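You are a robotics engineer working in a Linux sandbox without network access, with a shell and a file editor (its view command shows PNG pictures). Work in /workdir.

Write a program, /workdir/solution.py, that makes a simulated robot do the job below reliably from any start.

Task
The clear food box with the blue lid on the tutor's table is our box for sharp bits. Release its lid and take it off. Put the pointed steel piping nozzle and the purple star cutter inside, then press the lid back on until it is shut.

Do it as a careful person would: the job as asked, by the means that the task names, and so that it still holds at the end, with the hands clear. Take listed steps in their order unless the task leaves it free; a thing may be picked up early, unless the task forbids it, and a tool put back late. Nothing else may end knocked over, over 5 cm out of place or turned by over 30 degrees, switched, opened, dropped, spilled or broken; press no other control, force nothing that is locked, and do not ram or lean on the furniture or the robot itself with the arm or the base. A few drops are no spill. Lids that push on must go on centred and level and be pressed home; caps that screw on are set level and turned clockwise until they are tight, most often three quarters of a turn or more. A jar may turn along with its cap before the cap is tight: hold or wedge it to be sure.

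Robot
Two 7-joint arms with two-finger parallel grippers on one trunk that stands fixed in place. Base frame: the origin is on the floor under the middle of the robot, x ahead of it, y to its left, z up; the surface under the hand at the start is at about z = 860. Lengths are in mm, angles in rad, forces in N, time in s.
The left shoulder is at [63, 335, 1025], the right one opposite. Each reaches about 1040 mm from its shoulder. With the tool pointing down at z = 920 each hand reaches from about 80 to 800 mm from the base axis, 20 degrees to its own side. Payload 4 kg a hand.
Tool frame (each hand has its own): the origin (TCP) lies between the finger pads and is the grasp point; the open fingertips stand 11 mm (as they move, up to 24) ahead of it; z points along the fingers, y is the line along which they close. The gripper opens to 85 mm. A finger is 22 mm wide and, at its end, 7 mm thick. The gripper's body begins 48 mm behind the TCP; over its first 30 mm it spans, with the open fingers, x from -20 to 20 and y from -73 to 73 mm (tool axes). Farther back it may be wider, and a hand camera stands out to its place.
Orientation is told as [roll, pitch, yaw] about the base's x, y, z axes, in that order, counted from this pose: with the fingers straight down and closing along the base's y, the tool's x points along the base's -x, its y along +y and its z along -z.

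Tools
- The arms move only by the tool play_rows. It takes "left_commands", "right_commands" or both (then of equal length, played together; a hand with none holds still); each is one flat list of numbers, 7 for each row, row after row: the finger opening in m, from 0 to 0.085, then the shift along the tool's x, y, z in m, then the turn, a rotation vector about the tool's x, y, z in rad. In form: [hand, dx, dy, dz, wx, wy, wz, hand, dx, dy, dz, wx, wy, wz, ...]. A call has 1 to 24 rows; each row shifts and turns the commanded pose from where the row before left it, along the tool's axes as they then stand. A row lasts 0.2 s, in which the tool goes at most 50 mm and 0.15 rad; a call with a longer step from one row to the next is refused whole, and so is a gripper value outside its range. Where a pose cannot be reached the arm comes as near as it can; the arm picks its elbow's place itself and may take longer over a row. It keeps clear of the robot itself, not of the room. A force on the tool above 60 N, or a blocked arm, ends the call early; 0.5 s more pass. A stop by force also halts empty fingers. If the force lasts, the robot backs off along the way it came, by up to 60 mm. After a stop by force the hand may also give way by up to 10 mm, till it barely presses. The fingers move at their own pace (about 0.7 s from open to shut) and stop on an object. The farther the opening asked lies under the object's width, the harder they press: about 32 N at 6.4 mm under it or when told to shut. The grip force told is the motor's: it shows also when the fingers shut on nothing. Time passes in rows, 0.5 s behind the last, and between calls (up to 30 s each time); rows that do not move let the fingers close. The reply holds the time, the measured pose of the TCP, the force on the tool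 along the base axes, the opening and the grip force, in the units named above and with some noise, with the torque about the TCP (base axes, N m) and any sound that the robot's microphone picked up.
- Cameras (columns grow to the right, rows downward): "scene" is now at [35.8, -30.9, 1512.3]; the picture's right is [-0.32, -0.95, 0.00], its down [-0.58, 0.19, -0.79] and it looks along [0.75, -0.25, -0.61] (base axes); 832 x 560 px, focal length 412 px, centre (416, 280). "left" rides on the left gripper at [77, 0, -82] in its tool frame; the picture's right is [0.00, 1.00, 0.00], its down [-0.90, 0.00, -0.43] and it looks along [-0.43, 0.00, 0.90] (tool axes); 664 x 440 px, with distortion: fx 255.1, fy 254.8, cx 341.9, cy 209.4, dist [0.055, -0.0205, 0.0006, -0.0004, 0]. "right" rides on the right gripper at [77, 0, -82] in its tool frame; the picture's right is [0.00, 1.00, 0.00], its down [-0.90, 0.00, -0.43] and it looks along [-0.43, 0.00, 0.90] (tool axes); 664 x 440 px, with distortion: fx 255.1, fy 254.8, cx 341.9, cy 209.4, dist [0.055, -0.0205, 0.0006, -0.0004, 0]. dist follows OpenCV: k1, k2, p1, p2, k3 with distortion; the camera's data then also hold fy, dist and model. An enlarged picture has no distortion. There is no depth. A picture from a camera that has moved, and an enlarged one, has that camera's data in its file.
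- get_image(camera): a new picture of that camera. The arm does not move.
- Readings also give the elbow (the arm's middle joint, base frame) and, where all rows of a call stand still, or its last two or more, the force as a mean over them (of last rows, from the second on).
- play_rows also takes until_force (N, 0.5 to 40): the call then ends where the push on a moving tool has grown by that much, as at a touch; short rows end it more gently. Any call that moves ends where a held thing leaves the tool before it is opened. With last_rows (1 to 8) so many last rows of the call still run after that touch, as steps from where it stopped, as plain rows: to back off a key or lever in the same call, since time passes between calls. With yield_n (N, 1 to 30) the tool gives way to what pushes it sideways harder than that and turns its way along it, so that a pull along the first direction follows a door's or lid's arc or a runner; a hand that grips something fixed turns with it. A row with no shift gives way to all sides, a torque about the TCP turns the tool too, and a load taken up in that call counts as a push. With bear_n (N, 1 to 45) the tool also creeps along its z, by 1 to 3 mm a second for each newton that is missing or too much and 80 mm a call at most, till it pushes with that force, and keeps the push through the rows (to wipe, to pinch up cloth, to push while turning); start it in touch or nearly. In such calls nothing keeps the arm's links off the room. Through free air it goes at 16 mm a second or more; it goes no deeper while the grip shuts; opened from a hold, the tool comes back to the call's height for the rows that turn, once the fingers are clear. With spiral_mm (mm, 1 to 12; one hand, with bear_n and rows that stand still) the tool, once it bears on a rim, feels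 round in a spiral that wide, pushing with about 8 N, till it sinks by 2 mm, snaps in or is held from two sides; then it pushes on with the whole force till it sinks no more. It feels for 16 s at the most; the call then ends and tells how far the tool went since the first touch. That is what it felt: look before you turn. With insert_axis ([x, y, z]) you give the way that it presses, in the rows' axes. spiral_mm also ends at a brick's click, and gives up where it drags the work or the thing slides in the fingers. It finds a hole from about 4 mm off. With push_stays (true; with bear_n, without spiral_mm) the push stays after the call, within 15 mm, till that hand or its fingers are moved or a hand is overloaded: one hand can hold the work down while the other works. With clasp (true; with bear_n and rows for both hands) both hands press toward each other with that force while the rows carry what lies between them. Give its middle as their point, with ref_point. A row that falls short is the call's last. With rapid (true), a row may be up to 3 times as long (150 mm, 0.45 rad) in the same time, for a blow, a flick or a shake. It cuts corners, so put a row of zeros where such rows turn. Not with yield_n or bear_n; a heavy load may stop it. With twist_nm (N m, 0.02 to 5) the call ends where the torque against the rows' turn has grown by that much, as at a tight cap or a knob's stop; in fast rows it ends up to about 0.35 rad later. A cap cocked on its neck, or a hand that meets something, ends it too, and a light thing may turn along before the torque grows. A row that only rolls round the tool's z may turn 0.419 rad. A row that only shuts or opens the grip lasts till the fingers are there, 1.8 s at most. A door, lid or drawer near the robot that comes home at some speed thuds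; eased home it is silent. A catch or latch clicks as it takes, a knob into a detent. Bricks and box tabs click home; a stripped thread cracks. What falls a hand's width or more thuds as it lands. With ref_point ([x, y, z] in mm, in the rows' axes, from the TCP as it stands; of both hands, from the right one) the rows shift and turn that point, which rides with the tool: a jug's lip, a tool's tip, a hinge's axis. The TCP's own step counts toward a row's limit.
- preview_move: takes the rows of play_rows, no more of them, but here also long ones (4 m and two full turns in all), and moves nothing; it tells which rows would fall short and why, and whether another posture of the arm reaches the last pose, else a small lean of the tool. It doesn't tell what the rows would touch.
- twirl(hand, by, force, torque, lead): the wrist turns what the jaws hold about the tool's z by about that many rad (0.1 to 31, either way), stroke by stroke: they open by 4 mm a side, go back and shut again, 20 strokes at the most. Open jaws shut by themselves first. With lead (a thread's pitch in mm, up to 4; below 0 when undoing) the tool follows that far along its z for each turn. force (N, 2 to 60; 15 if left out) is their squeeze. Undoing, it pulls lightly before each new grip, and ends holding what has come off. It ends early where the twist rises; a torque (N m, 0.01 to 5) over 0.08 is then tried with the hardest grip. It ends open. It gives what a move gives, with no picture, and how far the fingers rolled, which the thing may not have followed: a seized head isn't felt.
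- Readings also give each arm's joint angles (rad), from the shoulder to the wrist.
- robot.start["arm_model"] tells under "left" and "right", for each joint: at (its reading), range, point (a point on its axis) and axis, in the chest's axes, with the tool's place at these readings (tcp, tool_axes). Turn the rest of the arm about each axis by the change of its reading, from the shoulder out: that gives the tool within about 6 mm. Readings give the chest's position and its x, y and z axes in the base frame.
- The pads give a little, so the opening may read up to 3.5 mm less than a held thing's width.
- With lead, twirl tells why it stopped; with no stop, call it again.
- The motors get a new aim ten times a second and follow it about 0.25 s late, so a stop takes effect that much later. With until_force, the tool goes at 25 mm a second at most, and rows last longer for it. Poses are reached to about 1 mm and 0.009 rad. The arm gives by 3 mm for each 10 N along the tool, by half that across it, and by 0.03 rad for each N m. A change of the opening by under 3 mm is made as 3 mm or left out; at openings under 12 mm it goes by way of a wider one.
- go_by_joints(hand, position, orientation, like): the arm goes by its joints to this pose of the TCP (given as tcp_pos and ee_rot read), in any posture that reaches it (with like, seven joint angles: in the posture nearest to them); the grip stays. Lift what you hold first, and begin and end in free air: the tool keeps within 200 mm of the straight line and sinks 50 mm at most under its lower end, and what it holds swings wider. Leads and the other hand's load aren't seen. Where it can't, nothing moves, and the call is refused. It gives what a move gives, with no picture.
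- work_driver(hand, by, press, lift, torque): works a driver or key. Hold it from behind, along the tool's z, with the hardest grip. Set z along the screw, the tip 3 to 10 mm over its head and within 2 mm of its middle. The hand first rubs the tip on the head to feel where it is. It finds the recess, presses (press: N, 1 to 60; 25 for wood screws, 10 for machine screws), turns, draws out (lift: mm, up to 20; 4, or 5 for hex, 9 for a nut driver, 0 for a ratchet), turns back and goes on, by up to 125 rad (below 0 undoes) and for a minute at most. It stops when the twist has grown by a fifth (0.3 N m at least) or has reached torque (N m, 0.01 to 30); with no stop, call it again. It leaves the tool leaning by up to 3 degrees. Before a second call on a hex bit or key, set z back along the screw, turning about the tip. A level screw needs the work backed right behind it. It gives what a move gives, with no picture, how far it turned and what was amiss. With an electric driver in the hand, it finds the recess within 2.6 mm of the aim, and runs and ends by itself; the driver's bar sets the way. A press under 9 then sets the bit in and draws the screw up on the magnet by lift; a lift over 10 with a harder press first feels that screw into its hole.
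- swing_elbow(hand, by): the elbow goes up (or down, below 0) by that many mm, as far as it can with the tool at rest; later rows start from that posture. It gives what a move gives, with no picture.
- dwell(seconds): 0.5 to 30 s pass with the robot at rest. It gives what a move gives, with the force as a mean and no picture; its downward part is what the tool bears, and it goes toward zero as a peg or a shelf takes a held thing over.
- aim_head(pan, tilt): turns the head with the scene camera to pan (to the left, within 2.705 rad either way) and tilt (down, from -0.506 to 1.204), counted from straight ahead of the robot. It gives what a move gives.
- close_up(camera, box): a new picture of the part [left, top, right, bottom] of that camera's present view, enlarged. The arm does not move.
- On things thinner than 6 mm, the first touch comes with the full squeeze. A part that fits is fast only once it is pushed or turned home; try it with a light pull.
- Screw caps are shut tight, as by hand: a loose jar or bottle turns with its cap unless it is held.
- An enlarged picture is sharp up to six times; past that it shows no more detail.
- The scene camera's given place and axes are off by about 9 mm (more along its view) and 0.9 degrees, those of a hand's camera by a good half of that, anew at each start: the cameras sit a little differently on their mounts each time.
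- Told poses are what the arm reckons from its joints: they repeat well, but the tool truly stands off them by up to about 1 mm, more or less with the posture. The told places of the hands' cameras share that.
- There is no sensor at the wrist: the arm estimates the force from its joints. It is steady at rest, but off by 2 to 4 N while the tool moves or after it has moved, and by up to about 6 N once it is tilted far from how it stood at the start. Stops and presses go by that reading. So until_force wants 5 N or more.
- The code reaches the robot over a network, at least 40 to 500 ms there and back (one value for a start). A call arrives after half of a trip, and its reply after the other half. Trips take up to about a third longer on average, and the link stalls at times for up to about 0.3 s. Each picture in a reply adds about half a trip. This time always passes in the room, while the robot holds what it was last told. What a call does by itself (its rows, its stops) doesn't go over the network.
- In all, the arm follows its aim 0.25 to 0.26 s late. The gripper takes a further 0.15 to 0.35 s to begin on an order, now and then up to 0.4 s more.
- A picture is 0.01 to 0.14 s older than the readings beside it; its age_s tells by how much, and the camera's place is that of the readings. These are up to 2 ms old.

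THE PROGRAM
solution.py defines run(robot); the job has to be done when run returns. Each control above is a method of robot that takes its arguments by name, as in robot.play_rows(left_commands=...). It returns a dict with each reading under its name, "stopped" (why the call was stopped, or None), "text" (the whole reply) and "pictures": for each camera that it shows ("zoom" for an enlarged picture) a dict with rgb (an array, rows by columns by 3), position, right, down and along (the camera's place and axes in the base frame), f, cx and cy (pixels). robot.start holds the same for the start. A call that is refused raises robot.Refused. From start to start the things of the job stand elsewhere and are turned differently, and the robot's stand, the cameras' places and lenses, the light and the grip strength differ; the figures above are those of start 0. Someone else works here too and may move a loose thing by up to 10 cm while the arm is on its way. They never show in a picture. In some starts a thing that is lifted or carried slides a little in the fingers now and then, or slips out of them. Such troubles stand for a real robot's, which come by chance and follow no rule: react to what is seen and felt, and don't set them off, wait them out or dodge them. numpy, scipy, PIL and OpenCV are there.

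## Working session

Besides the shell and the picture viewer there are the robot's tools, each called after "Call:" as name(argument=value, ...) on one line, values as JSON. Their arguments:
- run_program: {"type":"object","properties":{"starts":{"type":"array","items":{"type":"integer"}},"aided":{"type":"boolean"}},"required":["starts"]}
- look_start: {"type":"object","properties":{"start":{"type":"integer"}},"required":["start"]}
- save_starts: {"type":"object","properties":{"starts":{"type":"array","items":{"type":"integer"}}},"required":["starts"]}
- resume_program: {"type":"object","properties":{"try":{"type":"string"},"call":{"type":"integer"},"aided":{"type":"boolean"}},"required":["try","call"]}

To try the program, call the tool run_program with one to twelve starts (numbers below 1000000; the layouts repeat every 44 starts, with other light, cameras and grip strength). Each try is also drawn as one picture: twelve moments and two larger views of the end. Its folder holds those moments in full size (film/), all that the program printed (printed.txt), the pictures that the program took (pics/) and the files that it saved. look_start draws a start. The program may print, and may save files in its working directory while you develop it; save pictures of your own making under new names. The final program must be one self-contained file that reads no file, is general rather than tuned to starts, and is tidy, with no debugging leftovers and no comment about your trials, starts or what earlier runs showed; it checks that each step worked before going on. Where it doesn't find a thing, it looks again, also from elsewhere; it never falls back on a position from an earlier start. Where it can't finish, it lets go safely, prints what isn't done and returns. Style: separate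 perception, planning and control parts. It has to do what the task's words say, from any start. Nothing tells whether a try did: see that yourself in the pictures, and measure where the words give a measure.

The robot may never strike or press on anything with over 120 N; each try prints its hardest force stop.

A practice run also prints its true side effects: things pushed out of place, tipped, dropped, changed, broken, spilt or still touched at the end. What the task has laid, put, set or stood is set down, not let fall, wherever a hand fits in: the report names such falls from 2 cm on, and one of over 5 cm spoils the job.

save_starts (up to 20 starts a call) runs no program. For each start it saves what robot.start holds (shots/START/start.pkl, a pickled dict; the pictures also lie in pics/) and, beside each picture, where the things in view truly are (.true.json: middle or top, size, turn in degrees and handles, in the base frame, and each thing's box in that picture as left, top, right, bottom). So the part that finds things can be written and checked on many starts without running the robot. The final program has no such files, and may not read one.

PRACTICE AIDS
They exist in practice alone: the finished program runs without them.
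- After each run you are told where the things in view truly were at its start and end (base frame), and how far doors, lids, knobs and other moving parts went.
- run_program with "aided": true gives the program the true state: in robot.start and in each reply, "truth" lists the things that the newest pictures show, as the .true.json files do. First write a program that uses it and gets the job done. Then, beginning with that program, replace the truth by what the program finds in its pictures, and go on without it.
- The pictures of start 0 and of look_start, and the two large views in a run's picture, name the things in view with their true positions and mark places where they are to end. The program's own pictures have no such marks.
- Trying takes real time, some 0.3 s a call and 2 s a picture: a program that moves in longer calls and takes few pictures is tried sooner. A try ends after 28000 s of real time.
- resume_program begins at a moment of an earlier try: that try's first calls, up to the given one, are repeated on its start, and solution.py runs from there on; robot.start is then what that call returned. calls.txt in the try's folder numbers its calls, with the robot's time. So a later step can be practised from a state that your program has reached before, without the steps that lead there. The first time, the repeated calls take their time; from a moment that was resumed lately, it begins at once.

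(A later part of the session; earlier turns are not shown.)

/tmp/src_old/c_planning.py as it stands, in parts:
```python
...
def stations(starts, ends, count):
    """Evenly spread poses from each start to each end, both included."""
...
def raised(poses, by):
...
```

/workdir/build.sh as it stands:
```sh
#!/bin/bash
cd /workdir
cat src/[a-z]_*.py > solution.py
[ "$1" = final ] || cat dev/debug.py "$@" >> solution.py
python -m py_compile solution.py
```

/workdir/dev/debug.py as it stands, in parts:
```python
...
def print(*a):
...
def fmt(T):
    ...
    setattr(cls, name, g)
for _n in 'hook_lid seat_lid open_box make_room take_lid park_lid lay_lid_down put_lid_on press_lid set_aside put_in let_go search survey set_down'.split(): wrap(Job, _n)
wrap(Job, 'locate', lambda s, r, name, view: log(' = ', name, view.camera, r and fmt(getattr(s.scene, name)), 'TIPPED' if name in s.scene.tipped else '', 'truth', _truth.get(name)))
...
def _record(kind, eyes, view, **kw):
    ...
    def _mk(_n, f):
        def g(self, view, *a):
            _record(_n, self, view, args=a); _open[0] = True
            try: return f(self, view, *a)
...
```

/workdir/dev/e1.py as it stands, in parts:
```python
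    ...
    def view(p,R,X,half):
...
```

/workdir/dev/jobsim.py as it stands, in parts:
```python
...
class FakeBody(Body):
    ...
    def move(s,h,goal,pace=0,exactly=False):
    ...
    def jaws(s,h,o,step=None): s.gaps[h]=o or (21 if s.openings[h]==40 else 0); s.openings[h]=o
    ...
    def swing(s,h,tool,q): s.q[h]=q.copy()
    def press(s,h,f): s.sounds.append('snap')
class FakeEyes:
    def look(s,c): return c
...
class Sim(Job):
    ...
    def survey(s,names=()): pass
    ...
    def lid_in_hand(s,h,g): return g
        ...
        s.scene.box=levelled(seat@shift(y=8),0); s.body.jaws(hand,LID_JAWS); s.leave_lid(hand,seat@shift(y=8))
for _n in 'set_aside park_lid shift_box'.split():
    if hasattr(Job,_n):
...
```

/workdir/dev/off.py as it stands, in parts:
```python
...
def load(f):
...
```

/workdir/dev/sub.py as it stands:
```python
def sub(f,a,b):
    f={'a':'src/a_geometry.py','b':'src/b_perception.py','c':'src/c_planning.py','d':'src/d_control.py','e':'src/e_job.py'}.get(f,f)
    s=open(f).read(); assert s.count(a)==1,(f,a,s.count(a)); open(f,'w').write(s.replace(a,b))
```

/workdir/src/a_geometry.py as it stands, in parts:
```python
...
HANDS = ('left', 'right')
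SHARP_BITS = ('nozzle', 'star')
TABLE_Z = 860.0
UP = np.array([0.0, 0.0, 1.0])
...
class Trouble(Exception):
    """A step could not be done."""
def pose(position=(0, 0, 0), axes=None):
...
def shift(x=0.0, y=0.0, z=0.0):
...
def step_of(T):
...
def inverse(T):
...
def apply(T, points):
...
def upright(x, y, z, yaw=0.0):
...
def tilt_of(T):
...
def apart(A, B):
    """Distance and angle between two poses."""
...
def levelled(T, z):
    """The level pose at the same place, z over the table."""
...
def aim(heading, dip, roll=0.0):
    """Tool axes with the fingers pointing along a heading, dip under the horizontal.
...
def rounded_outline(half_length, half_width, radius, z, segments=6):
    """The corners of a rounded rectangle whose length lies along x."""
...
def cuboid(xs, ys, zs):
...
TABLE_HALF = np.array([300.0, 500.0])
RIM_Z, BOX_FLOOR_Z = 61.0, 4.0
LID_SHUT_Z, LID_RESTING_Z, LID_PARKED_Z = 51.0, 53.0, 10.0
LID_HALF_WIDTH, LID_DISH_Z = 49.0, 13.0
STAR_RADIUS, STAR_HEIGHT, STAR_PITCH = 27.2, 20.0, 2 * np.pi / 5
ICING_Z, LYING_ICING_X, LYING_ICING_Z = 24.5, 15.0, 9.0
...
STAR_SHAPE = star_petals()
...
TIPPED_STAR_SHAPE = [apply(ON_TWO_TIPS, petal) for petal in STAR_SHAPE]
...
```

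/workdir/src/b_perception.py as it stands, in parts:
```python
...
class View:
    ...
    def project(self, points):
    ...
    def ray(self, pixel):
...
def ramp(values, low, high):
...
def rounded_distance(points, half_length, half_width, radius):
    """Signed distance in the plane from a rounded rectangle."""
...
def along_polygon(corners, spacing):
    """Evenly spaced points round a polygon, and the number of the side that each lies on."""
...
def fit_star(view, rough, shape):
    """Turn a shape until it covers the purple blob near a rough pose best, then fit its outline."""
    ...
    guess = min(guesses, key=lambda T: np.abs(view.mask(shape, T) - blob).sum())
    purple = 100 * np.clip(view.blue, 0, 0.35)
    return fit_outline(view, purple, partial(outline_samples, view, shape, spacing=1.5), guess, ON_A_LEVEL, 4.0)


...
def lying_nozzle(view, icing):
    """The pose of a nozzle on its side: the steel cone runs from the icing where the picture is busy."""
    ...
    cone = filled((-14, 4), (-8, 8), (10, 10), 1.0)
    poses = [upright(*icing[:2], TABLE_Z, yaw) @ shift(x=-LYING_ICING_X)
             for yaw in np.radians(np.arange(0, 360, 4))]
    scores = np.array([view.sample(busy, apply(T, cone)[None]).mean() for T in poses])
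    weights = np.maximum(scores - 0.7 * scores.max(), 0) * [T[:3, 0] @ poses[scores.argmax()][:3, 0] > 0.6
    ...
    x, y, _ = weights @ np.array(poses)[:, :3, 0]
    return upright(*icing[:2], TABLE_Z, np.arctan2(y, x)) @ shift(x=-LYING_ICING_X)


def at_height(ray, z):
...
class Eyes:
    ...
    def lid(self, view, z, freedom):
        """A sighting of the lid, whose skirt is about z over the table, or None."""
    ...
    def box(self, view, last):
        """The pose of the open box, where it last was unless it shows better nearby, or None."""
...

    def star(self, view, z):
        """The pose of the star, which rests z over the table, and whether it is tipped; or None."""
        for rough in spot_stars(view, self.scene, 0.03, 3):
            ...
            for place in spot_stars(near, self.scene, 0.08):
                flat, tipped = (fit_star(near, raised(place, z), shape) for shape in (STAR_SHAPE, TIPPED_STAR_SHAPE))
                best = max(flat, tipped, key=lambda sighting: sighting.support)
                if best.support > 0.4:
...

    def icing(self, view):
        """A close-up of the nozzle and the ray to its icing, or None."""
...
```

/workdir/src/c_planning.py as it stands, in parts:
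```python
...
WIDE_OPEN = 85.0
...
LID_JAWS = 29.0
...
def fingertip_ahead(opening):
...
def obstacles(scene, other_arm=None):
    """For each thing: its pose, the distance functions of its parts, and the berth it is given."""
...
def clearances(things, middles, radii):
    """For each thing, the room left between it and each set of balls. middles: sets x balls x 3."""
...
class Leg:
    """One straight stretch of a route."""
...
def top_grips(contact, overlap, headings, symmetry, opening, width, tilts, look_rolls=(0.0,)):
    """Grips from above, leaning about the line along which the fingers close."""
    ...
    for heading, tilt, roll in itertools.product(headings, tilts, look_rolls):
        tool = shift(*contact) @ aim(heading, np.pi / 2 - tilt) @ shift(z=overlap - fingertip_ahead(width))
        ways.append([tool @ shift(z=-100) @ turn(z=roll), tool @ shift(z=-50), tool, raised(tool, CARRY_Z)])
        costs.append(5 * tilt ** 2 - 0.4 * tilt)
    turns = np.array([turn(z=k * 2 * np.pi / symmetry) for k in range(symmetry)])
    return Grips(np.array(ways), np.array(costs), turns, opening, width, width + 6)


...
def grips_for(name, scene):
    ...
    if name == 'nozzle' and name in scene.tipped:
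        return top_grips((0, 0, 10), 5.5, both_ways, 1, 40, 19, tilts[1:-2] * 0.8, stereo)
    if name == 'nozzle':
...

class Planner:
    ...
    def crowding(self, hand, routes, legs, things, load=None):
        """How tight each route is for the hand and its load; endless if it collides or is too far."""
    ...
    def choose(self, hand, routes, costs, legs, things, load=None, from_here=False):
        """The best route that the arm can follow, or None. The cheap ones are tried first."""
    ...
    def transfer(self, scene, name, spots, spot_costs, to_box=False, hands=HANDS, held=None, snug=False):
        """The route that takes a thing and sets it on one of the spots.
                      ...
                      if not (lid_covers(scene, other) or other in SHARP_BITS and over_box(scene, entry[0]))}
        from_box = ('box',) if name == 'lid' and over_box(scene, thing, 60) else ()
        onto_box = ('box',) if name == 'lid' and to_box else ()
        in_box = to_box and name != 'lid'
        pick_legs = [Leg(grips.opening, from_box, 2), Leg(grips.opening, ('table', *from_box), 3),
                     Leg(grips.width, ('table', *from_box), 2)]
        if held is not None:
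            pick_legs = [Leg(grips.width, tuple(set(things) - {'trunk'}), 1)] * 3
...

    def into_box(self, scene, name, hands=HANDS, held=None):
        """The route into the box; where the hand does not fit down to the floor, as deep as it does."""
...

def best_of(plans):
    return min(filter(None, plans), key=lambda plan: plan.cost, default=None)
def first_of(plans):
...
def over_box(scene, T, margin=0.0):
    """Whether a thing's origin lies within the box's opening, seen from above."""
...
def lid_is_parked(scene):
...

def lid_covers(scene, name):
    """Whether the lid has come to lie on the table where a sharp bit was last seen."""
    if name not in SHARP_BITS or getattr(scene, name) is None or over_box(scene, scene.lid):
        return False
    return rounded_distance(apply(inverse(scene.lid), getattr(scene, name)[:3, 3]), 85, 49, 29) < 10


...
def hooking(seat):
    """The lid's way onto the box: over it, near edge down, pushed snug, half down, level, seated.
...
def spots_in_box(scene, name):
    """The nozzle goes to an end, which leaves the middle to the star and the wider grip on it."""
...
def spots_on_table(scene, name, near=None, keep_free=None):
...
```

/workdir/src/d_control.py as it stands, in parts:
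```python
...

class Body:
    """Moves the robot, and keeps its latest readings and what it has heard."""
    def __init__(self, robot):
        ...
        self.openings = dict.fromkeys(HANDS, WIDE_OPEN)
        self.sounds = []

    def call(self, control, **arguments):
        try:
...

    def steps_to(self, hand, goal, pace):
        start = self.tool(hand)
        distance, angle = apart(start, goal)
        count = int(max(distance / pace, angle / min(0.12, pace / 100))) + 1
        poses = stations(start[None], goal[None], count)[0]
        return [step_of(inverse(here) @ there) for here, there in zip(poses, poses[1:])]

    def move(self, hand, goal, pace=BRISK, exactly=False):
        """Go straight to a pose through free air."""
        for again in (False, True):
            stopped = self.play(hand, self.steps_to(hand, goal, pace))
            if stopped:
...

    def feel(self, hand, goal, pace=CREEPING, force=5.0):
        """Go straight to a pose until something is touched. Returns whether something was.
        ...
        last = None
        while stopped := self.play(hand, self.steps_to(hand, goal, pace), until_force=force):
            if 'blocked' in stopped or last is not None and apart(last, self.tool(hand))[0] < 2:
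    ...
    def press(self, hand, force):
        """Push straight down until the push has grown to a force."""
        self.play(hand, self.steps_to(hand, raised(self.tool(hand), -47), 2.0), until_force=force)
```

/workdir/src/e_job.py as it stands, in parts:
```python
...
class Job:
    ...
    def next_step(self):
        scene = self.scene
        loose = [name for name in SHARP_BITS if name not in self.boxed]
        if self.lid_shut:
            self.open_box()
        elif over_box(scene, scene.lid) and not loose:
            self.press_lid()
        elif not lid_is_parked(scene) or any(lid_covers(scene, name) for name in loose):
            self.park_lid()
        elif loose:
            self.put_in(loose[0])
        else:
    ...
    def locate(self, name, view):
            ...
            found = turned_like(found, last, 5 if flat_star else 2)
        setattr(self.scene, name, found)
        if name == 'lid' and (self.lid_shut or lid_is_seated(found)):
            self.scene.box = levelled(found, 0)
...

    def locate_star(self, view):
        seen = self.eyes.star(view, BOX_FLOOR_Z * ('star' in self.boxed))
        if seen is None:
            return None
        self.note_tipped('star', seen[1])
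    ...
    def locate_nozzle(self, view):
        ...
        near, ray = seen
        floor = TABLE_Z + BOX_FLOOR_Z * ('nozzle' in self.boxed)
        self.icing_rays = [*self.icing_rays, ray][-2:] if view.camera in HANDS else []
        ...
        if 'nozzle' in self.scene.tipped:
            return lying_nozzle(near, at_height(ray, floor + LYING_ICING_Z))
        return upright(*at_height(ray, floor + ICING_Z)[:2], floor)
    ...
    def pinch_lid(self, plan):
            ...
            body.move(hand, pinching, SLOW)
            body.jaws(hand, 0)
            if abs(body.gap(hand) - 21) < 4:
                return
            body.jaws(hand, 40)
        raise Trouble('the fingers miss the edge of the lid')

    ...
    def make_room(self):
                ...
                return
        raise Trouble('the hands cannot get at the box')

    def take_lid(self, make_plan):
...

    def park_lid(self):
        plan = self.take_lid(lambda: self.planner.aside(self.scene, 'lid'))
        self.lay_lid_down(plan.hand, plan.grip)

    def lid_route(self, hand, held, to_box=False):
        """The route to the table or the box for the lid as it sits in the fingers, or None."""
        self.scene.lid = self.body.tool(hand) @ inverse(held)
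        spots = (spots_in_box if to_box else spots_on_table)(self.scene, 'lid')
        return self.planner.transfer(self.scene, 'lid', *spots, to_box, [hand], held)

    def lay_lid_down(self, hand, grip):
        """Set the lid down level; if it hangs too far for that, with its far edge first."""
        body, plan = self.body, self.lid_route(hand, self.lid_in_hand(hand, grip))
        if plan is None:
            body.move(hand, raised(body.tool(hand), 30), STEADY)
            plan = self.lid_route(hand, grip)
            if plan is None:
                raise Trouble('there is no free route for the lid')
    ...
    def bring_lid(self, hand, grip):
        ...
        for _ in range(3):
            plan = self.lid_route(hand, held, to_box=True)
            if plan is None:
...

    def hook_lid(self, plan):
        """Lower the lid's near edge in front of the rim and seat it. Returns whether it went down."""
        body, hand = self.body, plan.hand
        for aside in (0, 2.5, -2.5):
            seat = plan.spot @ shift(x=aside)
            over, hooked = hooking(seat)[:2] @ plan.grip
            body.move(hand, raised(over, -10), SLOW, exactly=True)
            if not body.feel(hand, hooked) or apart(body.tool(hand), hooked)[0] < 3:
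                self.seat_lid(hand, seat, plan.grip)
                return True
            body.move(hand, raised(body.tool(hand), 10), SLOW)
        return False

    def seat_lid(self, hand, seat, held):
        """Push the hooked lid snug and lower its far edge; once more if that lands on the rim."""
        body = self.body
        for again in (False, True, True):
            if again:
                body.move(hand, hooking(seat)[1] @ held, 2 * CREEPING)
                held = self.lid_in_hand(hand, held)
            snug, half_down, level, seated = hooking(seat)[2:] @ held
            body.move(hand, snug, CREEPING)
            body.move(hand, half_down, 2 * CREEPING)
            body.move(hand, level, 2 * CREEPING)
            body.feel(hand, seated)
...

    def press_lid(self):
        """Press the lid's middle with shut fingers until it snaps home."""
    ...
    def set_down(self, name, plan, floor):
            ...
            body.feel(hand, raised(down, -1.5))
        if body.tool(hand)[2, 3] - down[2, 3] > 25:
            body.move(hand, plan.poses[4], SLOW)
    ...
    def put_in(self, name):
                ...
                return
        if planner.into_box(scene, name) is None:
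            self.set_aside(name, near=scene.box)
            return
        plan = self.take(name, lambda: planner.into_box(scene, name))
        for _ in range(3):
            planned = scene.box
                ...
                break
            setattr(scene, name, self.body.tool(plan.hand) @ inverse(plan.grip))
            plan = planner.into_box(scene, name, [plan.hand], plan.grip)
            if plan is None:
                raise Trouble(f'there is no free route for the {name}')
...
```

```bash
cd /workdir; cat > dev/state.py <<'E'
"""state.py run time: code that rebuilds the job's knowledge at that time, for resume_program"""
import pickle,sys,numpy as np
M=pickle.load(open('/workdir/runs/%s/meta.pkl'%sys.argv[1],'rb')); t=float(sys.argv[2])
m={x['camera']:x['mount'].tolist() for x in M}
S=[x for x in M if x['t']<=t+.1][-1]['scene']
print('''
def restored(robot, boxed=(), lid_shut=False, holding=None):
    job=Job(robot); job.to_measure=[]; job.lid_shut=lid_shut; job.boxed=set(boxed)
    job.eyes.mounts.update({k:np.array(v) for k,v in %r.items()})
    for k,v in %r.items(): setattr(job.scene,k,np.array(v))
    job.scene.tipped=%r
    for h in HANDS: job.body.openings[h]=0 if h==holding else round(job.body.gap(h))
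    return job
'''%(m,{k:v.tolist() for k,v in S.items() if isinstance(v,np.ndarray)},S['tipped']))
E
./py dev/state.py 042_start110 555 > /tmp/s.py; cat > /tmp/x.py <<'E'

def run(robot):
    job=restored(robot,SHARP_BITS,holding='right')
    seat=upright(582.8,28.6,913,np.radians(-93.2)); job.scene.box=levelled(seat,0)
    job.body.jaws('right',LID_JAWS); job.leave_lid('right',seat); job.stow()
    job.survey(('lid',))
    builtins.print(fmt(job.scene.lid),_truth)
    job.look_for('lid',job.scene.lid[:3,3],130,['left'],(-1.5,0.4))
    global lid_is_seated
    lid_is_seated=lambda *a: True
    job.open_box=lambda: None
    job.press_lid()
    builtins.print(job.lid_shut, job.body.sounds)
    job.eyes.look('left')
E
./build.sh /tmp/s.py /tmp/x.py
```

```text
(no output)
```

Call:
resume_program(try="042_start110", call=249, aided=true)

```text
start 110: the program ran to its end; ended at 616 s after 24 calls; force stops 0; side effects: none; picture: runs/044_start110/film.png
truly, at the start (base frame, mm): food box middle [578.0, 30.0, 890.0], turned 90.0 degrees; used piping nozzle middle [670.0, 297.0, 881.0], turned -29.0 degrees; star cookie cutter middle [355.0, -286.0, 870.0], turned 18.0 degrees; right tutor socket switch middle [272.0, 127.0, 931.0], turned to -7.0 degrees (shut -7.0, open 7.0); left tutor socket switch middle [272.0, 83.0, 931.0], turned to -7.0 degrees (shut -7.0, open 7.0); plain cookie middle [358.0, -120.0, 864.0], turned 90.0 degrees; lid middle [578.0, 30.0, 919.0], turned 90.0 degrees; two-tier marbled cake middle [525.0, 485.0, 991.0], turned 90.0 degrees
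truly, at the end (base frame, mm): food box middle [566.0, 27.0, 890.0], turned 85.0 degrees; lid middle [566.0, 27.0, 919.0], turned 85.0 degrees; left tutor socket switch middle [272.0, 83.0, 931.0], turned to -7.0 degrees (shut -7.0, open 7.0); plain cookie middle [358.0, -120.0, 864.0], turned 90.0 degrees; right tutor socket switch middle [272.0, 127.0, 931.0], turned to -7.0 degrees (shut -7.0, open 7.0)
truly, parts that move: right tutor socket switch turns from -7 (shut) to 7 (open) degrees: -7 at the start, -7 to -7 on the way, -7 at the end; left tutor socket switch turns from -7 (shut) to 7 (open) degrees: -7 at the start, -7 to -7 on the way, -7 at the end
(569.6 27.3 904.1 y-93.3 t3.0) {'box': ([566.0, 28.0, 890.0], 85.0, 0, 575), 'nozzle': ([569.0, 78.0, 885.0], -25.0, 0, 575), 'star': ([567.0, 13.0, 874.0], 32.0, 0, 575), 'lid': ([565.0, 28.0, 921.0], 85.0, 0, 571)}
True ['snap']
```

```bash
cd /workdir; cp -r src src_bak_039; cat > /tmp/e.py <<'E'
from sub import sub
import re
# ---------------- control
sub('d','''        self.sounds = []

''','''        self.sounds = []

''')
sub('d','''    def steps_to(self, hand, goal, pace):
        start = self.tool(hand)
        distance, angle = apart(start, goal)
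        count = int(max(distance / pace, angle / min(0.12, pace / 100))) + 1
        poses = stations(start[None], goal[None], count)[0]
        return [step_of(inverse(here) @ there) for here, there in zip(poses, poses[1:])]

''','')
sub('d','''class Body:''','''def steps_between(start, goal, pace):
    distance, angle = apart(start, goal)
    count = int(max(distance / pace, angle / min(0.12, pace / 100))) + 1
    poses = stations(start[None], goal[None], count)[0]
    return [step_of(inverse(here) @ there) for here, there in zip(poses, poses[1:])]


class Body:''')
sub('d','stopped = self.play(hand, self.steps_to(hand, goal, pace))','stopped = self.play(hand, steps_between(self.tool(hand), goal, pace))')
sub('d','self.play(hand, self.steps_to(hand, goal, pace), until_force=force)','self.play(hand, steps_between(self.tool(hand), goal, pace), until_force=force)')
sub('d','''        self.play(hand, self.steps_to(hand, raised(self.tool(hand), -47), 2.0), until_force=force)
''','''        tool = self.tool(hand)
        self.play(hand, steps_between(tool, raised(tool, -47), 2.0), until_force=force)

    def drag(self, hand, way):
        """Go a level way while bearing down on what the fingertips touch."""
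        tool = self.tool(hand)
        self.play(hand, [np.zeros(6)] * 3 + steps_between(tool, shift(*way) @ tool, 6.0), bear_n=10.0)
''')
sub('d','''    def feel(self,''','''    def trace(self, hand, poses, paces):
        """Go on from the pose last aimed at through further ones; a touch on the way shifts none of them."""
        stretches = map(steps_between, poses, poses[1:], paces)
        stopped = self.play(hand, list(itertools.chain(*stretches)))
        if stopped:
            raise Trouble(f'the {hand} hand was stopped ({stopped})')

    def feel(self,''')
# ---------------- planning
sub('c','''        tool = shift(*contact) @ aim(heading, np.pi / 2 - tilt) @ shift(z=overlap - fingertip_ahead(width))
''','''        tool = shift(*contact) @ aim(heading, np.pi / 2 - tilt) @ shift(z=overlap - fingertip_ahead(width))
        fingertip_edge = contact[2] - overlap * np.cos(tilt) - 11 * abs(np.sin(tilt))
        tool = raised(tool, max(0, 1.5 - fingertip_edge))
''')
sub('c','costs.append(5 * tilt ** 2 - 0.4 * tilt)','costs.append(5 * tilt ** 2 - 0.4 * tilt + 3 * abs(np.sin(heading)))')
sub('c','''        return top_grips((0, 0, 10), 5.5, both_ways, 1, 40, 19, tilts[1:-2] * 0.8, stereo)''',
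'''        headings = [way + askew for way in both_ways for askew in (-0.4, 0, 0.4)]
        return top_grips((0, 0, 10), 5.5, headings, 1, 40, 19, tilts, stereo)''')
sub('c','''        from_box = ('box',) if name == 'lid' and over_box(scene, thing, 60) else ()
''','''        from_box = ('box',) if name == 'lid' and over_box(scene, thing, 60) else ()
        ground = ('table', 'lid') if name != 'lid' and over_lid(scene, thing) else ('table', *from_box)
''')
sub('c','''        pick_legs = [Leg(grips.opening, from_box, 2), Leg(grips.opening, ('table', *from_box), 3),
                     Leg(grips.width, ('table', *from_box), 2)]
''','''        pick_legs = [Leg(grips.opening, from_box, 2), Leg(grips.opening, ground, 3), Leg(grips.width, ground, 2)]
''')
s=open('/workdir/src/c_planning.py').read()
a=s.index('    def into_box('); b=s.index('def best_of(')
s=s[:a]+'''    def to_box(self, scene, name, hands=HANDS, held=None):
        """The route into or onto the box; where the hand does not fit down to the floor, as deep as it does."""
        spots, costs = spots_in_box(scene, name)
        ways = [(0, False)] if name == 'lid' else itertools.product((0, 7, 14, 21, 28), (False, True))
        return first_of(self.transfer(scene, name, raised(spots, short), costs, True, hands, held, snug)
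                        for short, snug in ways)

    def aside(self, scene, name, hands=HANDS, held=None, **wishes):
        """The route that takes a thing to a free place on the table."""
        spots, costs = spots_on_table(scene, name, **wishes)
        return first_of(self.transfer(scene, name, spots, costs, False, hands, held, snug) for snug in (False, True))

    def halfway(self, scene, name):
        """The route to a place on the table from which a thing can be taken on to the box."""
        plan = self.aside(scene, name, near=scene.box)
        return plan and self.to_box(replace(scene, **{name: plan.spot}), name) and plan

    def press(self, scene, name='lid', way=np.zeros(3)):
        """The route on which shut fingers come down on the lid or the box's floor and slide it a way."""
        thing, on_floor = getattr(scene, name), name == 'box'
        places = cuboid(range(-45, 46, 15), [0], [BOX_FLOOR_Z]) if on_floor else cuboid([0], [0], [LID_DISH_Z])
        routes, costs = [], []
        for place, heading, tilt in itertools.product(places, np.radians(range(-180, 180, 20)), np.arange(5) * 0.15):
            tool = shift(*apply(thing, place)) @ aim(heading, np.pi / 2 - tilt) @ shift(z=-fingertip_ahead(0))
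            over = raised(tool @ shift(z=-40), 63)
            routes.append([over, raised(tool, 20), raised(tool, -3), shift(*way) @ tool, shift(*way) @ over])
            costs.append(4 * (tilt - 0.15) ** 2 + abs(place[0]) / 30)
        sliding = (*moving_with(scene, name), 'box', 'table')
        legs = [Leg(0, in_box=on_floor), Leg(0, ('table', 'lid') if on_floor else sliding, in_box=on_floor),
                Leg(0, sliding, 4), Leg(0, sliding)]
        routes, things = np.array(routes), obstacles(scene)
        plan = best_of(self.choose(hand, routes, costs + self.crowding(hand, routes, legs, things), legs, things)
                       for hand in HANDS)
        return plan and replace(plan, opening=0 if on_floor else WIDE_OPEN, spot=shift(*way) @ thing)

    def slide(self, scene, name, route):
        """The route that slides the lid or the box to where a route that is wanted becomes possible."""
        moving = moving_with(scene, name)
        for way in ways_to_slide(scene, name)[:16]:
            after = replace(scene, **{thing: shift(*way) @ getattr(scene, thing) for thing in moving})
            if 'box' not in moving:
                after.lid = levelled(after.lid, LID_PARKED_Z)
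            plan = self.press(scene, name, way)
            if plan and route(after):
                return plan
        return None


'''+s[b:]
s+='''

def ways_to_slide(scene, name):
    """Short ways that the lid or the box can slide without meeting anything; the best ones first."""
    thing = getattr(scene, name)
    others = obstacles(replace(scene, **dict.fromkeys(moving_with(scene, name))))
    others = [entry for other, entry in others.items() if other not in ('table', 'walls')]
    ways = np.array([[length * np.cos(angle), length * np.sin(angle), 0]
                     for length in (45, 80, 120) for angle in np.radians(np.arange(0, 360, 22.5))])
    outline = np.vstack([along_polygon(rounded_outline(86, 49, 27, z), 10)[0] for z in (5, 30)])
    paths = apply(levelled(thing, 0), outline) + ways[:, None, None] * np.linspace(0, 1, 9)[:, None, None]
    rooms = clearances(others, paths.reshape(-1, len(outline), 3), 0).reshape(len(others), len(ways), -1)
    free = (rooms > np.minimum(rooms[..., :1], 4) - 1).all((0, 2)) & (rooms[..., -1] > 5).all(0)
    free &= (rounded_distance(apply(inverse(scene.table), paths[:, -1]), *TABLE_HALF, 0) < -5).all(1)
    if name == 'lid' and lid_leans(scene):
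        free &= ways @ thing[:3, 2] > 0.6 * np.sin(tilt_of(thing)) * np.linalg.norm(ways, axis=1)
    out_of_easy_reach = np.linalg.norm(thing[:2, 3] + ways[:, :2] - [660, 0], axis=1)
    costs = np.linalg.norm(ways, axis=1) / 100 + out_of_easy_reach / 100 + 3 * np.exp(-rooms[..., -1] / 30).sum(0)
    return ways[free][costs[free].argsort()]
'''
open('/workdir/src/c_planning.py','w').write(s)
sub('c','''def lid_covers(scene, name):
    """Whether the lid has come to lie on the table where a sharp bit was last seen."""
    if name not in SHARP_BITS or getattr(scene, name) is None or over_box(scene, scene.lid):
        return False
    return rounded_distance(apply(inverse(scene.lid), getattr(scene, name)[:3, 3]), 85, 49, 29) < 10
''','''def lid_leans(scene):
    """Whether the lid stands on the table and leans against the box."""
    return tilt_of(scene.lid) > 0.14 and over_box(scene, scene.lid, 60) and not over_box(scene, scene.lid)


def over_lid(scene, T, margin=0.0):
    """Whether a thing's origin lies within the outline of the lid, which is off the box."""
    outside = rounded_distance(apply(inverse(scene.lid), T[:3, 3]), 85, 49, 29)
    return outside < margin and not over_box(scene, scene.lid)


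def lid_covers(scene, name):
    """Whether the lid has come to lie on the table where a sharp bit was last seen."""
    bit = getattr(scene, name) if name in SHARP_BITS else None
    return bit is not None and bit[2, 3] < TABLE_Z + LID_PARKED_Z and over_lid(scene, bit, 10)


def moving_with(scene, name):
    """The things that go along when the lid or the box slides over the table."""
    if name == 'lid' and not over_box(scene, scene.lid):
        return ['lid']
    known = [thing for thing in ('box', 'lid', *SHARP_BITS) if getattr(scene, thing) is not None]
    return [thing for thing in known if over_box(scene, getattr(scene, thing))]
''')
# ---------------- job
sub('e','''        setattr(self.scene, name, found)
        if name == 'lid' and''','''        if name == 'box':
            for bit in self.boxed:
                setattr(self.scene, bit, found @ inverse(last) @ getattr(self.scene, bit))
        setattr(self.scene, name, found)
        if name == 'lid' and''')
sub('e','''        seen = self.eyes.star(view, BOX_FLOOR_Z * ('star' in self.boxed))
        if seen is None:
''','''        seen = self.eyes.star(view, partial(self.ground_along, 'star'))
        if seen is None:
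''')
sub('e','''    def locate_star(self''','''    def ground_along(self, name, ray):
        """How high over the table the ground is on which a sharp bit is seen along a ray."""
        on_lid = LID_PARKED_Z + LID_DISH_Z
        if lid_is_parked(self.scene) and over_lid(self.scene, pose(at_height(ray, TABLE_Z + on_lid + 10)), -4):
            return on_lid
        return BOX_FLOOR_Z * (name in self.boxed)

    def locate_star(self''')
sub('e','''floor = TABLE_Z + BOX_FLOOR_Z * ('nozzle' in self.boxed)''','''floor = TABLE_Z + self.ground_along('nozzle', ray)''')
sub('e','return lying_nozzle(near, at_height(ray, floor + LYING_ICING_Z))','return lying_nozzle(near, at_height(ray, floor + LYING_ICING_Z))')
sub('b','''    poses = [upright(*icing[:2], TABLE_Z, yaw) @ shift(x=-LYING_ICING_X)
             for yaw in np.radians(np.arange(0, 360, 4))]
''','''    under = icing - LYING_ICING_Z * UP
    poses = [upright(*under, yaw) @ shift(x=-LYING_ICING_X) for yaw in np.radians(np.arange(0, 360, 4))]
''')
sub('b','return upright(*icing[:2], TABLE_Z, np.arctan2(y, x))','return upright(*under, np.arctan2(y, x))')
sub('b','''    def star(self, view, z):
        """The pose of the star, which rests z over the table, and whether it is tipped; or None."""''',
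'''    def star(self, view, ground_along):
        """The pose of the star and whether it is tipped, or None. ground_along tells what it rests on."""''')
sub('b','''                flat, tipped = (fit_star(near, raised(place, z), shape) for shape in (STAR_SHAPE, TIPPED_STAR_SHAPE))
''','''                ray = near.ray(near.project(place[:3, 3] + STAR_HEIGHT / 2 * UP))
                ground = TABLE_Z + ground_along(ray)
                place = upright(*at_height(ray, ground + STAR_HEIGHT / 2)[:2], ground)
                flat, tipped = (fit_star(near, place, shape) for shape in (STAR_SHAPE, TIPPED_STAR_SHAPE))
''')
sub('b','purple = 100 * np.clip(view.blue, 0, 0.35)','purple = 100 * np.clip(view.blue, 0, 0.35) * ramp(view.red, -0.2, -0.08)')
sub('e','''        raise Trouble('the hands cannot get at the box')
''','''        self.slide(self.planner.opening)

    def touch(self, plan):
        """Bring shut fingers down on the lid or the box's floor."""
        self.body.jaws(plan.hand, 0)
        self.body.move(plan.hand, plan.poses[1], STEADY)
        if not self.body.feel(plan.hand, raised(plan.poses[2], -12)):
            raise Trouble('the fingertips feel nothing')

    def slide(self, route):
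        """Slide the lid or the box over the table, so that a route that is wanted becomes possible."""
        body, scene = self.body, self.scene
        names = ['lid'] if over_box(scene, scene.lid) else ['lid', 'box']
        name = next((name for name in names if self.planner.slide(scene, name, route)), None)
        if name is None:
            raise Trouble('no hand has a free route')
        plan = self.approach(name, lambda: self.planner.slide(scene, name, route))
        self.touch(plan)
        way = (plan.spot - getattr(scene, name))[:3, 3] * [1, 1, 0]
        body.drag(plan.hand, way)
        for thing in moving_with(scene, name):
            setattr(scene, thing, shift(*way) @ getattr(scene, thing))
        body.move(plan.hand, raised(body.tool(plan.hand), 20), SLOW)
        body.move(plan.hand, shift(*way) @ plan.poses[0], STEADY)

    def prepare_route(self, name):
        """No route takes a thing to the box: lay it down in a better place, or slide the lid or the box."""
        planner = self.planner
        if not planner.halfway(self.scene, name):
            self.slide(lambda scene: planner.to_box(scene, name) or planner.halfway(scene, name))
        elif name == 'lid':
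            self.park_lid(near=self.scene.box)
        else:
            self.set_aside(name, near=self.scene.box)
''')
sub('e','''    def park_lid(self):
        plan = self.take_lid(lambda: self.planner.aside(self.scene, 'lid'))
        self.lay_lid_down(plan.hand, plan.grip)
''','''    def park_lid(self, **wishes):
        parking = partial(self.planner.aside, name='lid', **wishes)
        if lid_leans(self.scene) or parking(self.scene) is None:
            self.slide(parking)
            return
        plan = self.take_lid(lambda: parking(self.scene))
        self.lay_lid_down(plan.hand, plan.grip, **wishes)
''')
sub('e','''    def lid_route(self, hand, held, to_box=False):
        """The route to the table or the box for the lid as it sits in the fingers, or None."""
        self.scene.lid = self.body.tool(hand) @ inverse(held)
        spots = (spots_in_box if to_box else spots_on_table)(self.scene, 'lid')
        return self.planner.transfer(self.scene, 'lid', *spots, to_box, [hand], held)

    def lay_lid_down(self, hand, grip):
        """Set the lid down level; if it hangs too far for that, with its far edge first."""
        body, plan = self.body, self.lid_route(hand, self.lid_in_hand(hand, grip))
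        if plan is None:
            body.move(hand, raised(body.tool(hand), 30), STEADY)
            plan = self.lid_route(hand, grip)
''','''    def route_from_here(self, route, name, hand, held):
        """A route for a thing as it sits in the fingers, or None."""
        setattr(self.scene, name, self.body.tool(hand) @ inverse(held))
        return route(self.scene, name, [hand], held)

    def lay_lid_down(self, hand, grip, **wishes):
        """Set the lid down level; if it hangs too far for that, with its far edge first."""
        body, parking = self.body, partial(self.planner.aside, **wishes)
        plan = self.route_from_here(parking, 'lid', hand, self.lid_in_hand(hand, grip))
        if plan is None:
            body.move(hand, raised(body.tool(hand), 30), STEADY)
            plan = self.route_from_here(parking, 'lid', hand, grip)
''')
sub('e','''        scene = self.scene

        def closing(hands=HANDS):
            return self.planner.transfer(scene, 'lid', *spots_in_box(scene, 'lid'), True, hands)

        plan = closing()
        if plan is None:
            self.park_lid()
            return
''','''        scene, closing = self.scene, partial(self.planner.to_box, self.scene, 'lid')
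        plan = closing()
        if plan is None:
            self.prepare_route('lid')
            return
''')
sub('e','plan = self.lid_route(hand, held, to_box=True)',"plan = self.route_from_here(self.planner.to_box, 'lid', hand, held)")
s=open('/workdir/src/e_job.py').read()
a=s.index('    def hook_lid('); b=s.index('    def press_lid(')
s=s[:a]+'''    def hook_lid(self, plan):
        """Lower the lid's near edge in front of the rim and seat it. Returns whether it went down."""
        body, hand = self.body, plan.hand
        for aside in (0, 2.5, -2.5):
            seat = plan.spot @ shift(x=aside)
            over, hooked = hooking(seat)[:2] @ plan.grip
            body.move(hand, raised(over, -10), SLOW, exactly=True)
            if not body.feel(hand, hooked) or apart(body.tool(hand), hooked)[0] < 3:
                self.seat_lid(hand, seat, plan.grip)
                return True
            body.move(hand, raised(body.tool(hand), 10), SLOW)
        return False

    def seat_lid(self, hand, seat, held):
        """Push the hooked lid snug, lower its far edge and let go of it."""
        body, stages = self.body, hooking(seat)[1:] @ held
        body.trace(hand, stages[:-1], [CREEPING, 2 * CREEPING, 2 * CREEPING])
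        body.feel(hand, stages[-1])
        seat = levelled(body.tool(hand) @ inverse(held), LID_RESTING_Z)
        self.scene.box = levelled(seat, 0)
        body.jaws(hand, LID_JAWS)
        self.leave_lid(hand, seat)

'''+s[b:]
open('/workdir/src/e_job.py','w').write(s)
sub('e','''        body.jaws(hand, 0)
        body.move(hand, plan.poses[1], STEADY)
        if not body.feel(hand, plan.poses[2]):
            raise Trouble('the lid is not felt')
        body.press''','''        self.touch(plan)
        body.press''')
sub('e','down[2, 3] > 25:','down[2, 3] > 30:')
sub('e','''        if planner.into_box(scene, name) is None:
            self.set_aside(name, near=scene.box)
            return
        plan = self.take(name, lambda: planner.into_box(scene, name))
''','''        if planner.to_box(scene, name) is None:
            self.prepare_route(name)
            return
        plan = self.take(name, lambda: planner.to_box(scene, name))
''')
sub('e','''            setattr(scene, name, self.body.tool(plan.hand) @ inverse(plan.grip))
            plan = planner.into_box(scene, name, [plan.hand], plan.grip)
''','''            plan = self.route_from_here(planner.to_box, name, plan.hand, plan.grip)
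''')
sub('/workdir/dev/debug.py',"press_lid set_aside","press_lid slide prepare_route set_aside")
sub('/workdir/dev/debug.py',"_record(_n, self, view, args=a)","_record(_n, self, view, args=a if _n != 'star' else (0,))")
sub('/workdir/dev/jobsim.py',"'set_aside park_lid shift_box'","'set_aside park_lid slide'")
sub('/workdir/dev/jobsim.py',"    def press(s,h,f)","    def drag(s,h,way): s.move(h,shift(*way)@s.tool(h))\n    def press(s,h,f)")
E
./py /tmp/e.py; grep -n "star" dev/reg.py | head; (timeout 550 ./py dev/jobsim.py 1 12)
```

```text
29:    elif k=='star': p=r[0][:3,3]; p[2]=c[2]; out['tipped']=r[1]
```

```bash
cd /workdir && ls && wc -l src/*.py && cat build.sh && cat dev/jobsim.py
```

```text
__pycache__
build.sh
dev
lg
pics
py
runs
shots
solution.py
src
src_bak_039
start0
  181 src/a_geometry.py
  503 src/b_perception.py
  659 src/c_planning.py
  119 src/d_control.py
  588 src/e_job.py
 2050 total
#!/bin/bash
cd /workdir
cat src/[a-z]_*.py > solution.py
[ "$1" = final ] || cat dev/debug.py "$@" >> solution.py
python -m py_compile solution.py
"""jobsim.py first count: the job's logic and planning on random layouts, with ideal motion and sight"""
from off import *
import multiprocessing as mp, io, contextlib, traceback
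class FakeBody(Body):
    def __init__(s,st):
        s.openings=dict.fromkeys(HANDS,85.0); s.gaps=dict(s.openings); s.sounds=[]; s.arms={h:Arm(st,h) for h in HANDS}
        s.q={h:np.array(st[h+'_joint angles']) for h in HANDS}; s.width=21
    def call(s,*a,**k): pass
    def tool(s,h): return s.arms[h].forward(s.q[h][None])[0][0]
    def posture(s,h): return s.q[h].copy()
    def gap(s,h): return s.gaps[h]
    def move(s,h,goal,pace=0,exactly=False):
        q=s.q[h][None]
        for g in stations(s.tool(h)[None],goal[None],6)[0][1:]: q,ok=s.arms[h].track(q,g[None],5)
        s.q[h]=q[0]
        if s.gaps[h]==21: s.sounds.append('pop')
        if not ok[0] or (q[0]<s.arms[h].range[:,0]).any() or (q[0]>s.arms[h].range[:,1]).any(): raise Trouble('fell short')
    def feel(s,h,goal,pace=0,force=0): s.move(h,goal); return s.gaps[h]==0
    def jaws(s,h,o,step=None): s.gaps[h]=o or (21 if s.openings[h]==40 else 0); s.openings[h]=o
    def grip(s,h,w,l): s.openings[h]=0; s.gaps[h]=w
    def swing(s,h,tool,q): s.q[h]=q.copy()
    def drag(s,h,way): s.move(h,shift(*way)@s.tool(h))
    def press(s,h,f): s.sounds.append('snap')
class FakeEyes:
    def look(s,c): return c
def free(S,name,T,gap=25):
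    R=dict(box=None,lid=None,nozzle=12,star=27,cookie=35,cake=122)
    def pts(n,T): return apply(T,rounded_outline(85,49,29,0) if R[n] is None else rounded_outline(*[R[n]]*3,0))
    def dist(n,T,p): return rounded_distance(apply(inverse(T),p),*((85,49,29) if R[n] is None else [R[n]]*3))
    p=pts(name,T); l=apply(inverse(S.table),p)
    if l[:,0].min()<-195 or l[:,0].max()>296 or np.abs(l[:,1]).max()>502: return False
    for n in R:
        o=getattr(S,n)
        if n==name or o is None or {n,name}=={'box','lid'} and S.lid[2,3]>900: continue
        if min(dist(n,o,p).min(),dist(name,T,pts(n,o)).min())<gap: return False
    return True
def random_scene(r):
    T=true_scene(int(r.integers(44)))
    if r.random()<0.3: return T
    for n,lo,hi in (('nozzle',(-140,-290),(265,235)),('star',(-170,-476),(270,-60))):
        while True:
            P=upright(*(T.table[:2,3]+r.uniform(lo,hi)),860,r.uniform(0,6.3))
            if free(T,n,P,20) and P[0,3]<850 and np.hypot(P[0,3],P[1,3])<890: break
        setattr(T,n,P)
    return T
class Sim(Job):
    def __init__(s,seed):
        s.r=r=np.random.default_rng(seed); st=pickle.load(open('/workdir/shots/%d/start.pkl'%(seed%44),'rb'))
        class R: start=st
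        Job.__init__(s,R); s.body=FakeBody(st); s.eyes=FakeEyes(); s.planner.posture_of=s.body.posture
        vars(s.scene).update(vars(random_scene(r))); s.first=replace(s.scene); s.notes=[]
        s.mover=r.choice(['nozzle','star','box','box','lid','shut','shut'])
    def shove(s,name):
        S=s.scene; T=getattr(S,name)
        for _ in range(200):
            a=s.r.uniform(0,6.3); d=s.r.uniform(50,100); D=shift(d*np.cos(a),d*np.sin(a))
            inside=[n for n in s.boxed if name=='box']
            if free(replace(S,**dict.fromkeys(inside)),name,D@T) and np.hypot(*(D@T)[:2,3])<870: break
        else: return
        for n in [name]+inside+['lid']*bool(name=='box' and S.lid[2,3]>900): setattr(S,n,D@getattr(S,n))
        s.notes.append('[%s moved %s]'%(name,D[:2,3].round())); s.mover=None
    def measure_cameras(s,outlook):
        for h in HANDS:
            p=s.planner.views(s.scene,s.scene.lid[:3,3]+10*UP,[(150,-1.1),(150,1.1),(75,1.1),(75,-1.1)],[h],outlook)
            for t in s.begin(p).poses[:4]: s.body.move(h,t)
        s.to_measure=[]; s.stow()
    def survey(s,names=()): pass
    def locate(s,name,view):
        if s.mover=='shut' and name=='lid' and s.lid_shut and s.body.gaps[other_hand(view)]!=77: s.shove('box')
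        elif s.mover==name and not s.lid_shut and (name!='lid' or lid_is_parked(s.scene)) and name not in s.boxed and (name!='box' or s.r.random()<0.4): s.shove(name)
        return True
    def lid_in_hand(s,h,g): return g
    def seat_lid(s,hand,seat,held):
        for T in hooking(seat)[2:]@held: s.body.move(hand,T)
        s.scene.box=levelled(seat@shift(y=8),0); s.body.jaws(hand,LID_JAWS); s.leave_lid(hand,seat@shift(y=8))
for _n in 'set_aside park_lid slide'.split():
    if hasattr(Job,_n):
        def _g(s,*a,_n=_n,**k): s.notes.append(_n+str([x for x in a if isinstance(x,str)] or '')); return getattr(Job,_n)(s,*a,**k)
        setattr(Sim,_n,_g)
ATTEMPTS=12
def one(seed):
    t=time.time(); j=Sim(seed); out=io.StringIO()
    with contextlib.redirect_stdout(out):
        try: j.work()
        except Exception: print(traceback.format_exc().replace("\n"," ")[-400:])
    S=j.first; rel=lambda T:(T[:2,3]).round().astype(int).tolist()
    return seed,not j.undone(),'table %s box %s nozzle %s star %s'%tuple(map(rel,(S.table,S.box,S.nozzle,S.star))),list(dict.fromkeys(j.notes)),list(dict.fromkeys(out.getvalue().split('\n')))[:-1],j.undone(),round(time.time()-t)
if __name__=='__main__':
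    seeds=range(int(sys.argv[1]),int(sys.argv[1])+int(sys.argv[2])) if sys.argv[1]!='-' else list(map(int,sys.argv[2:]))
    with mp.Pool(2) as P:
        for r in P.imap(one,seeds): print(*r,flush=True)
```

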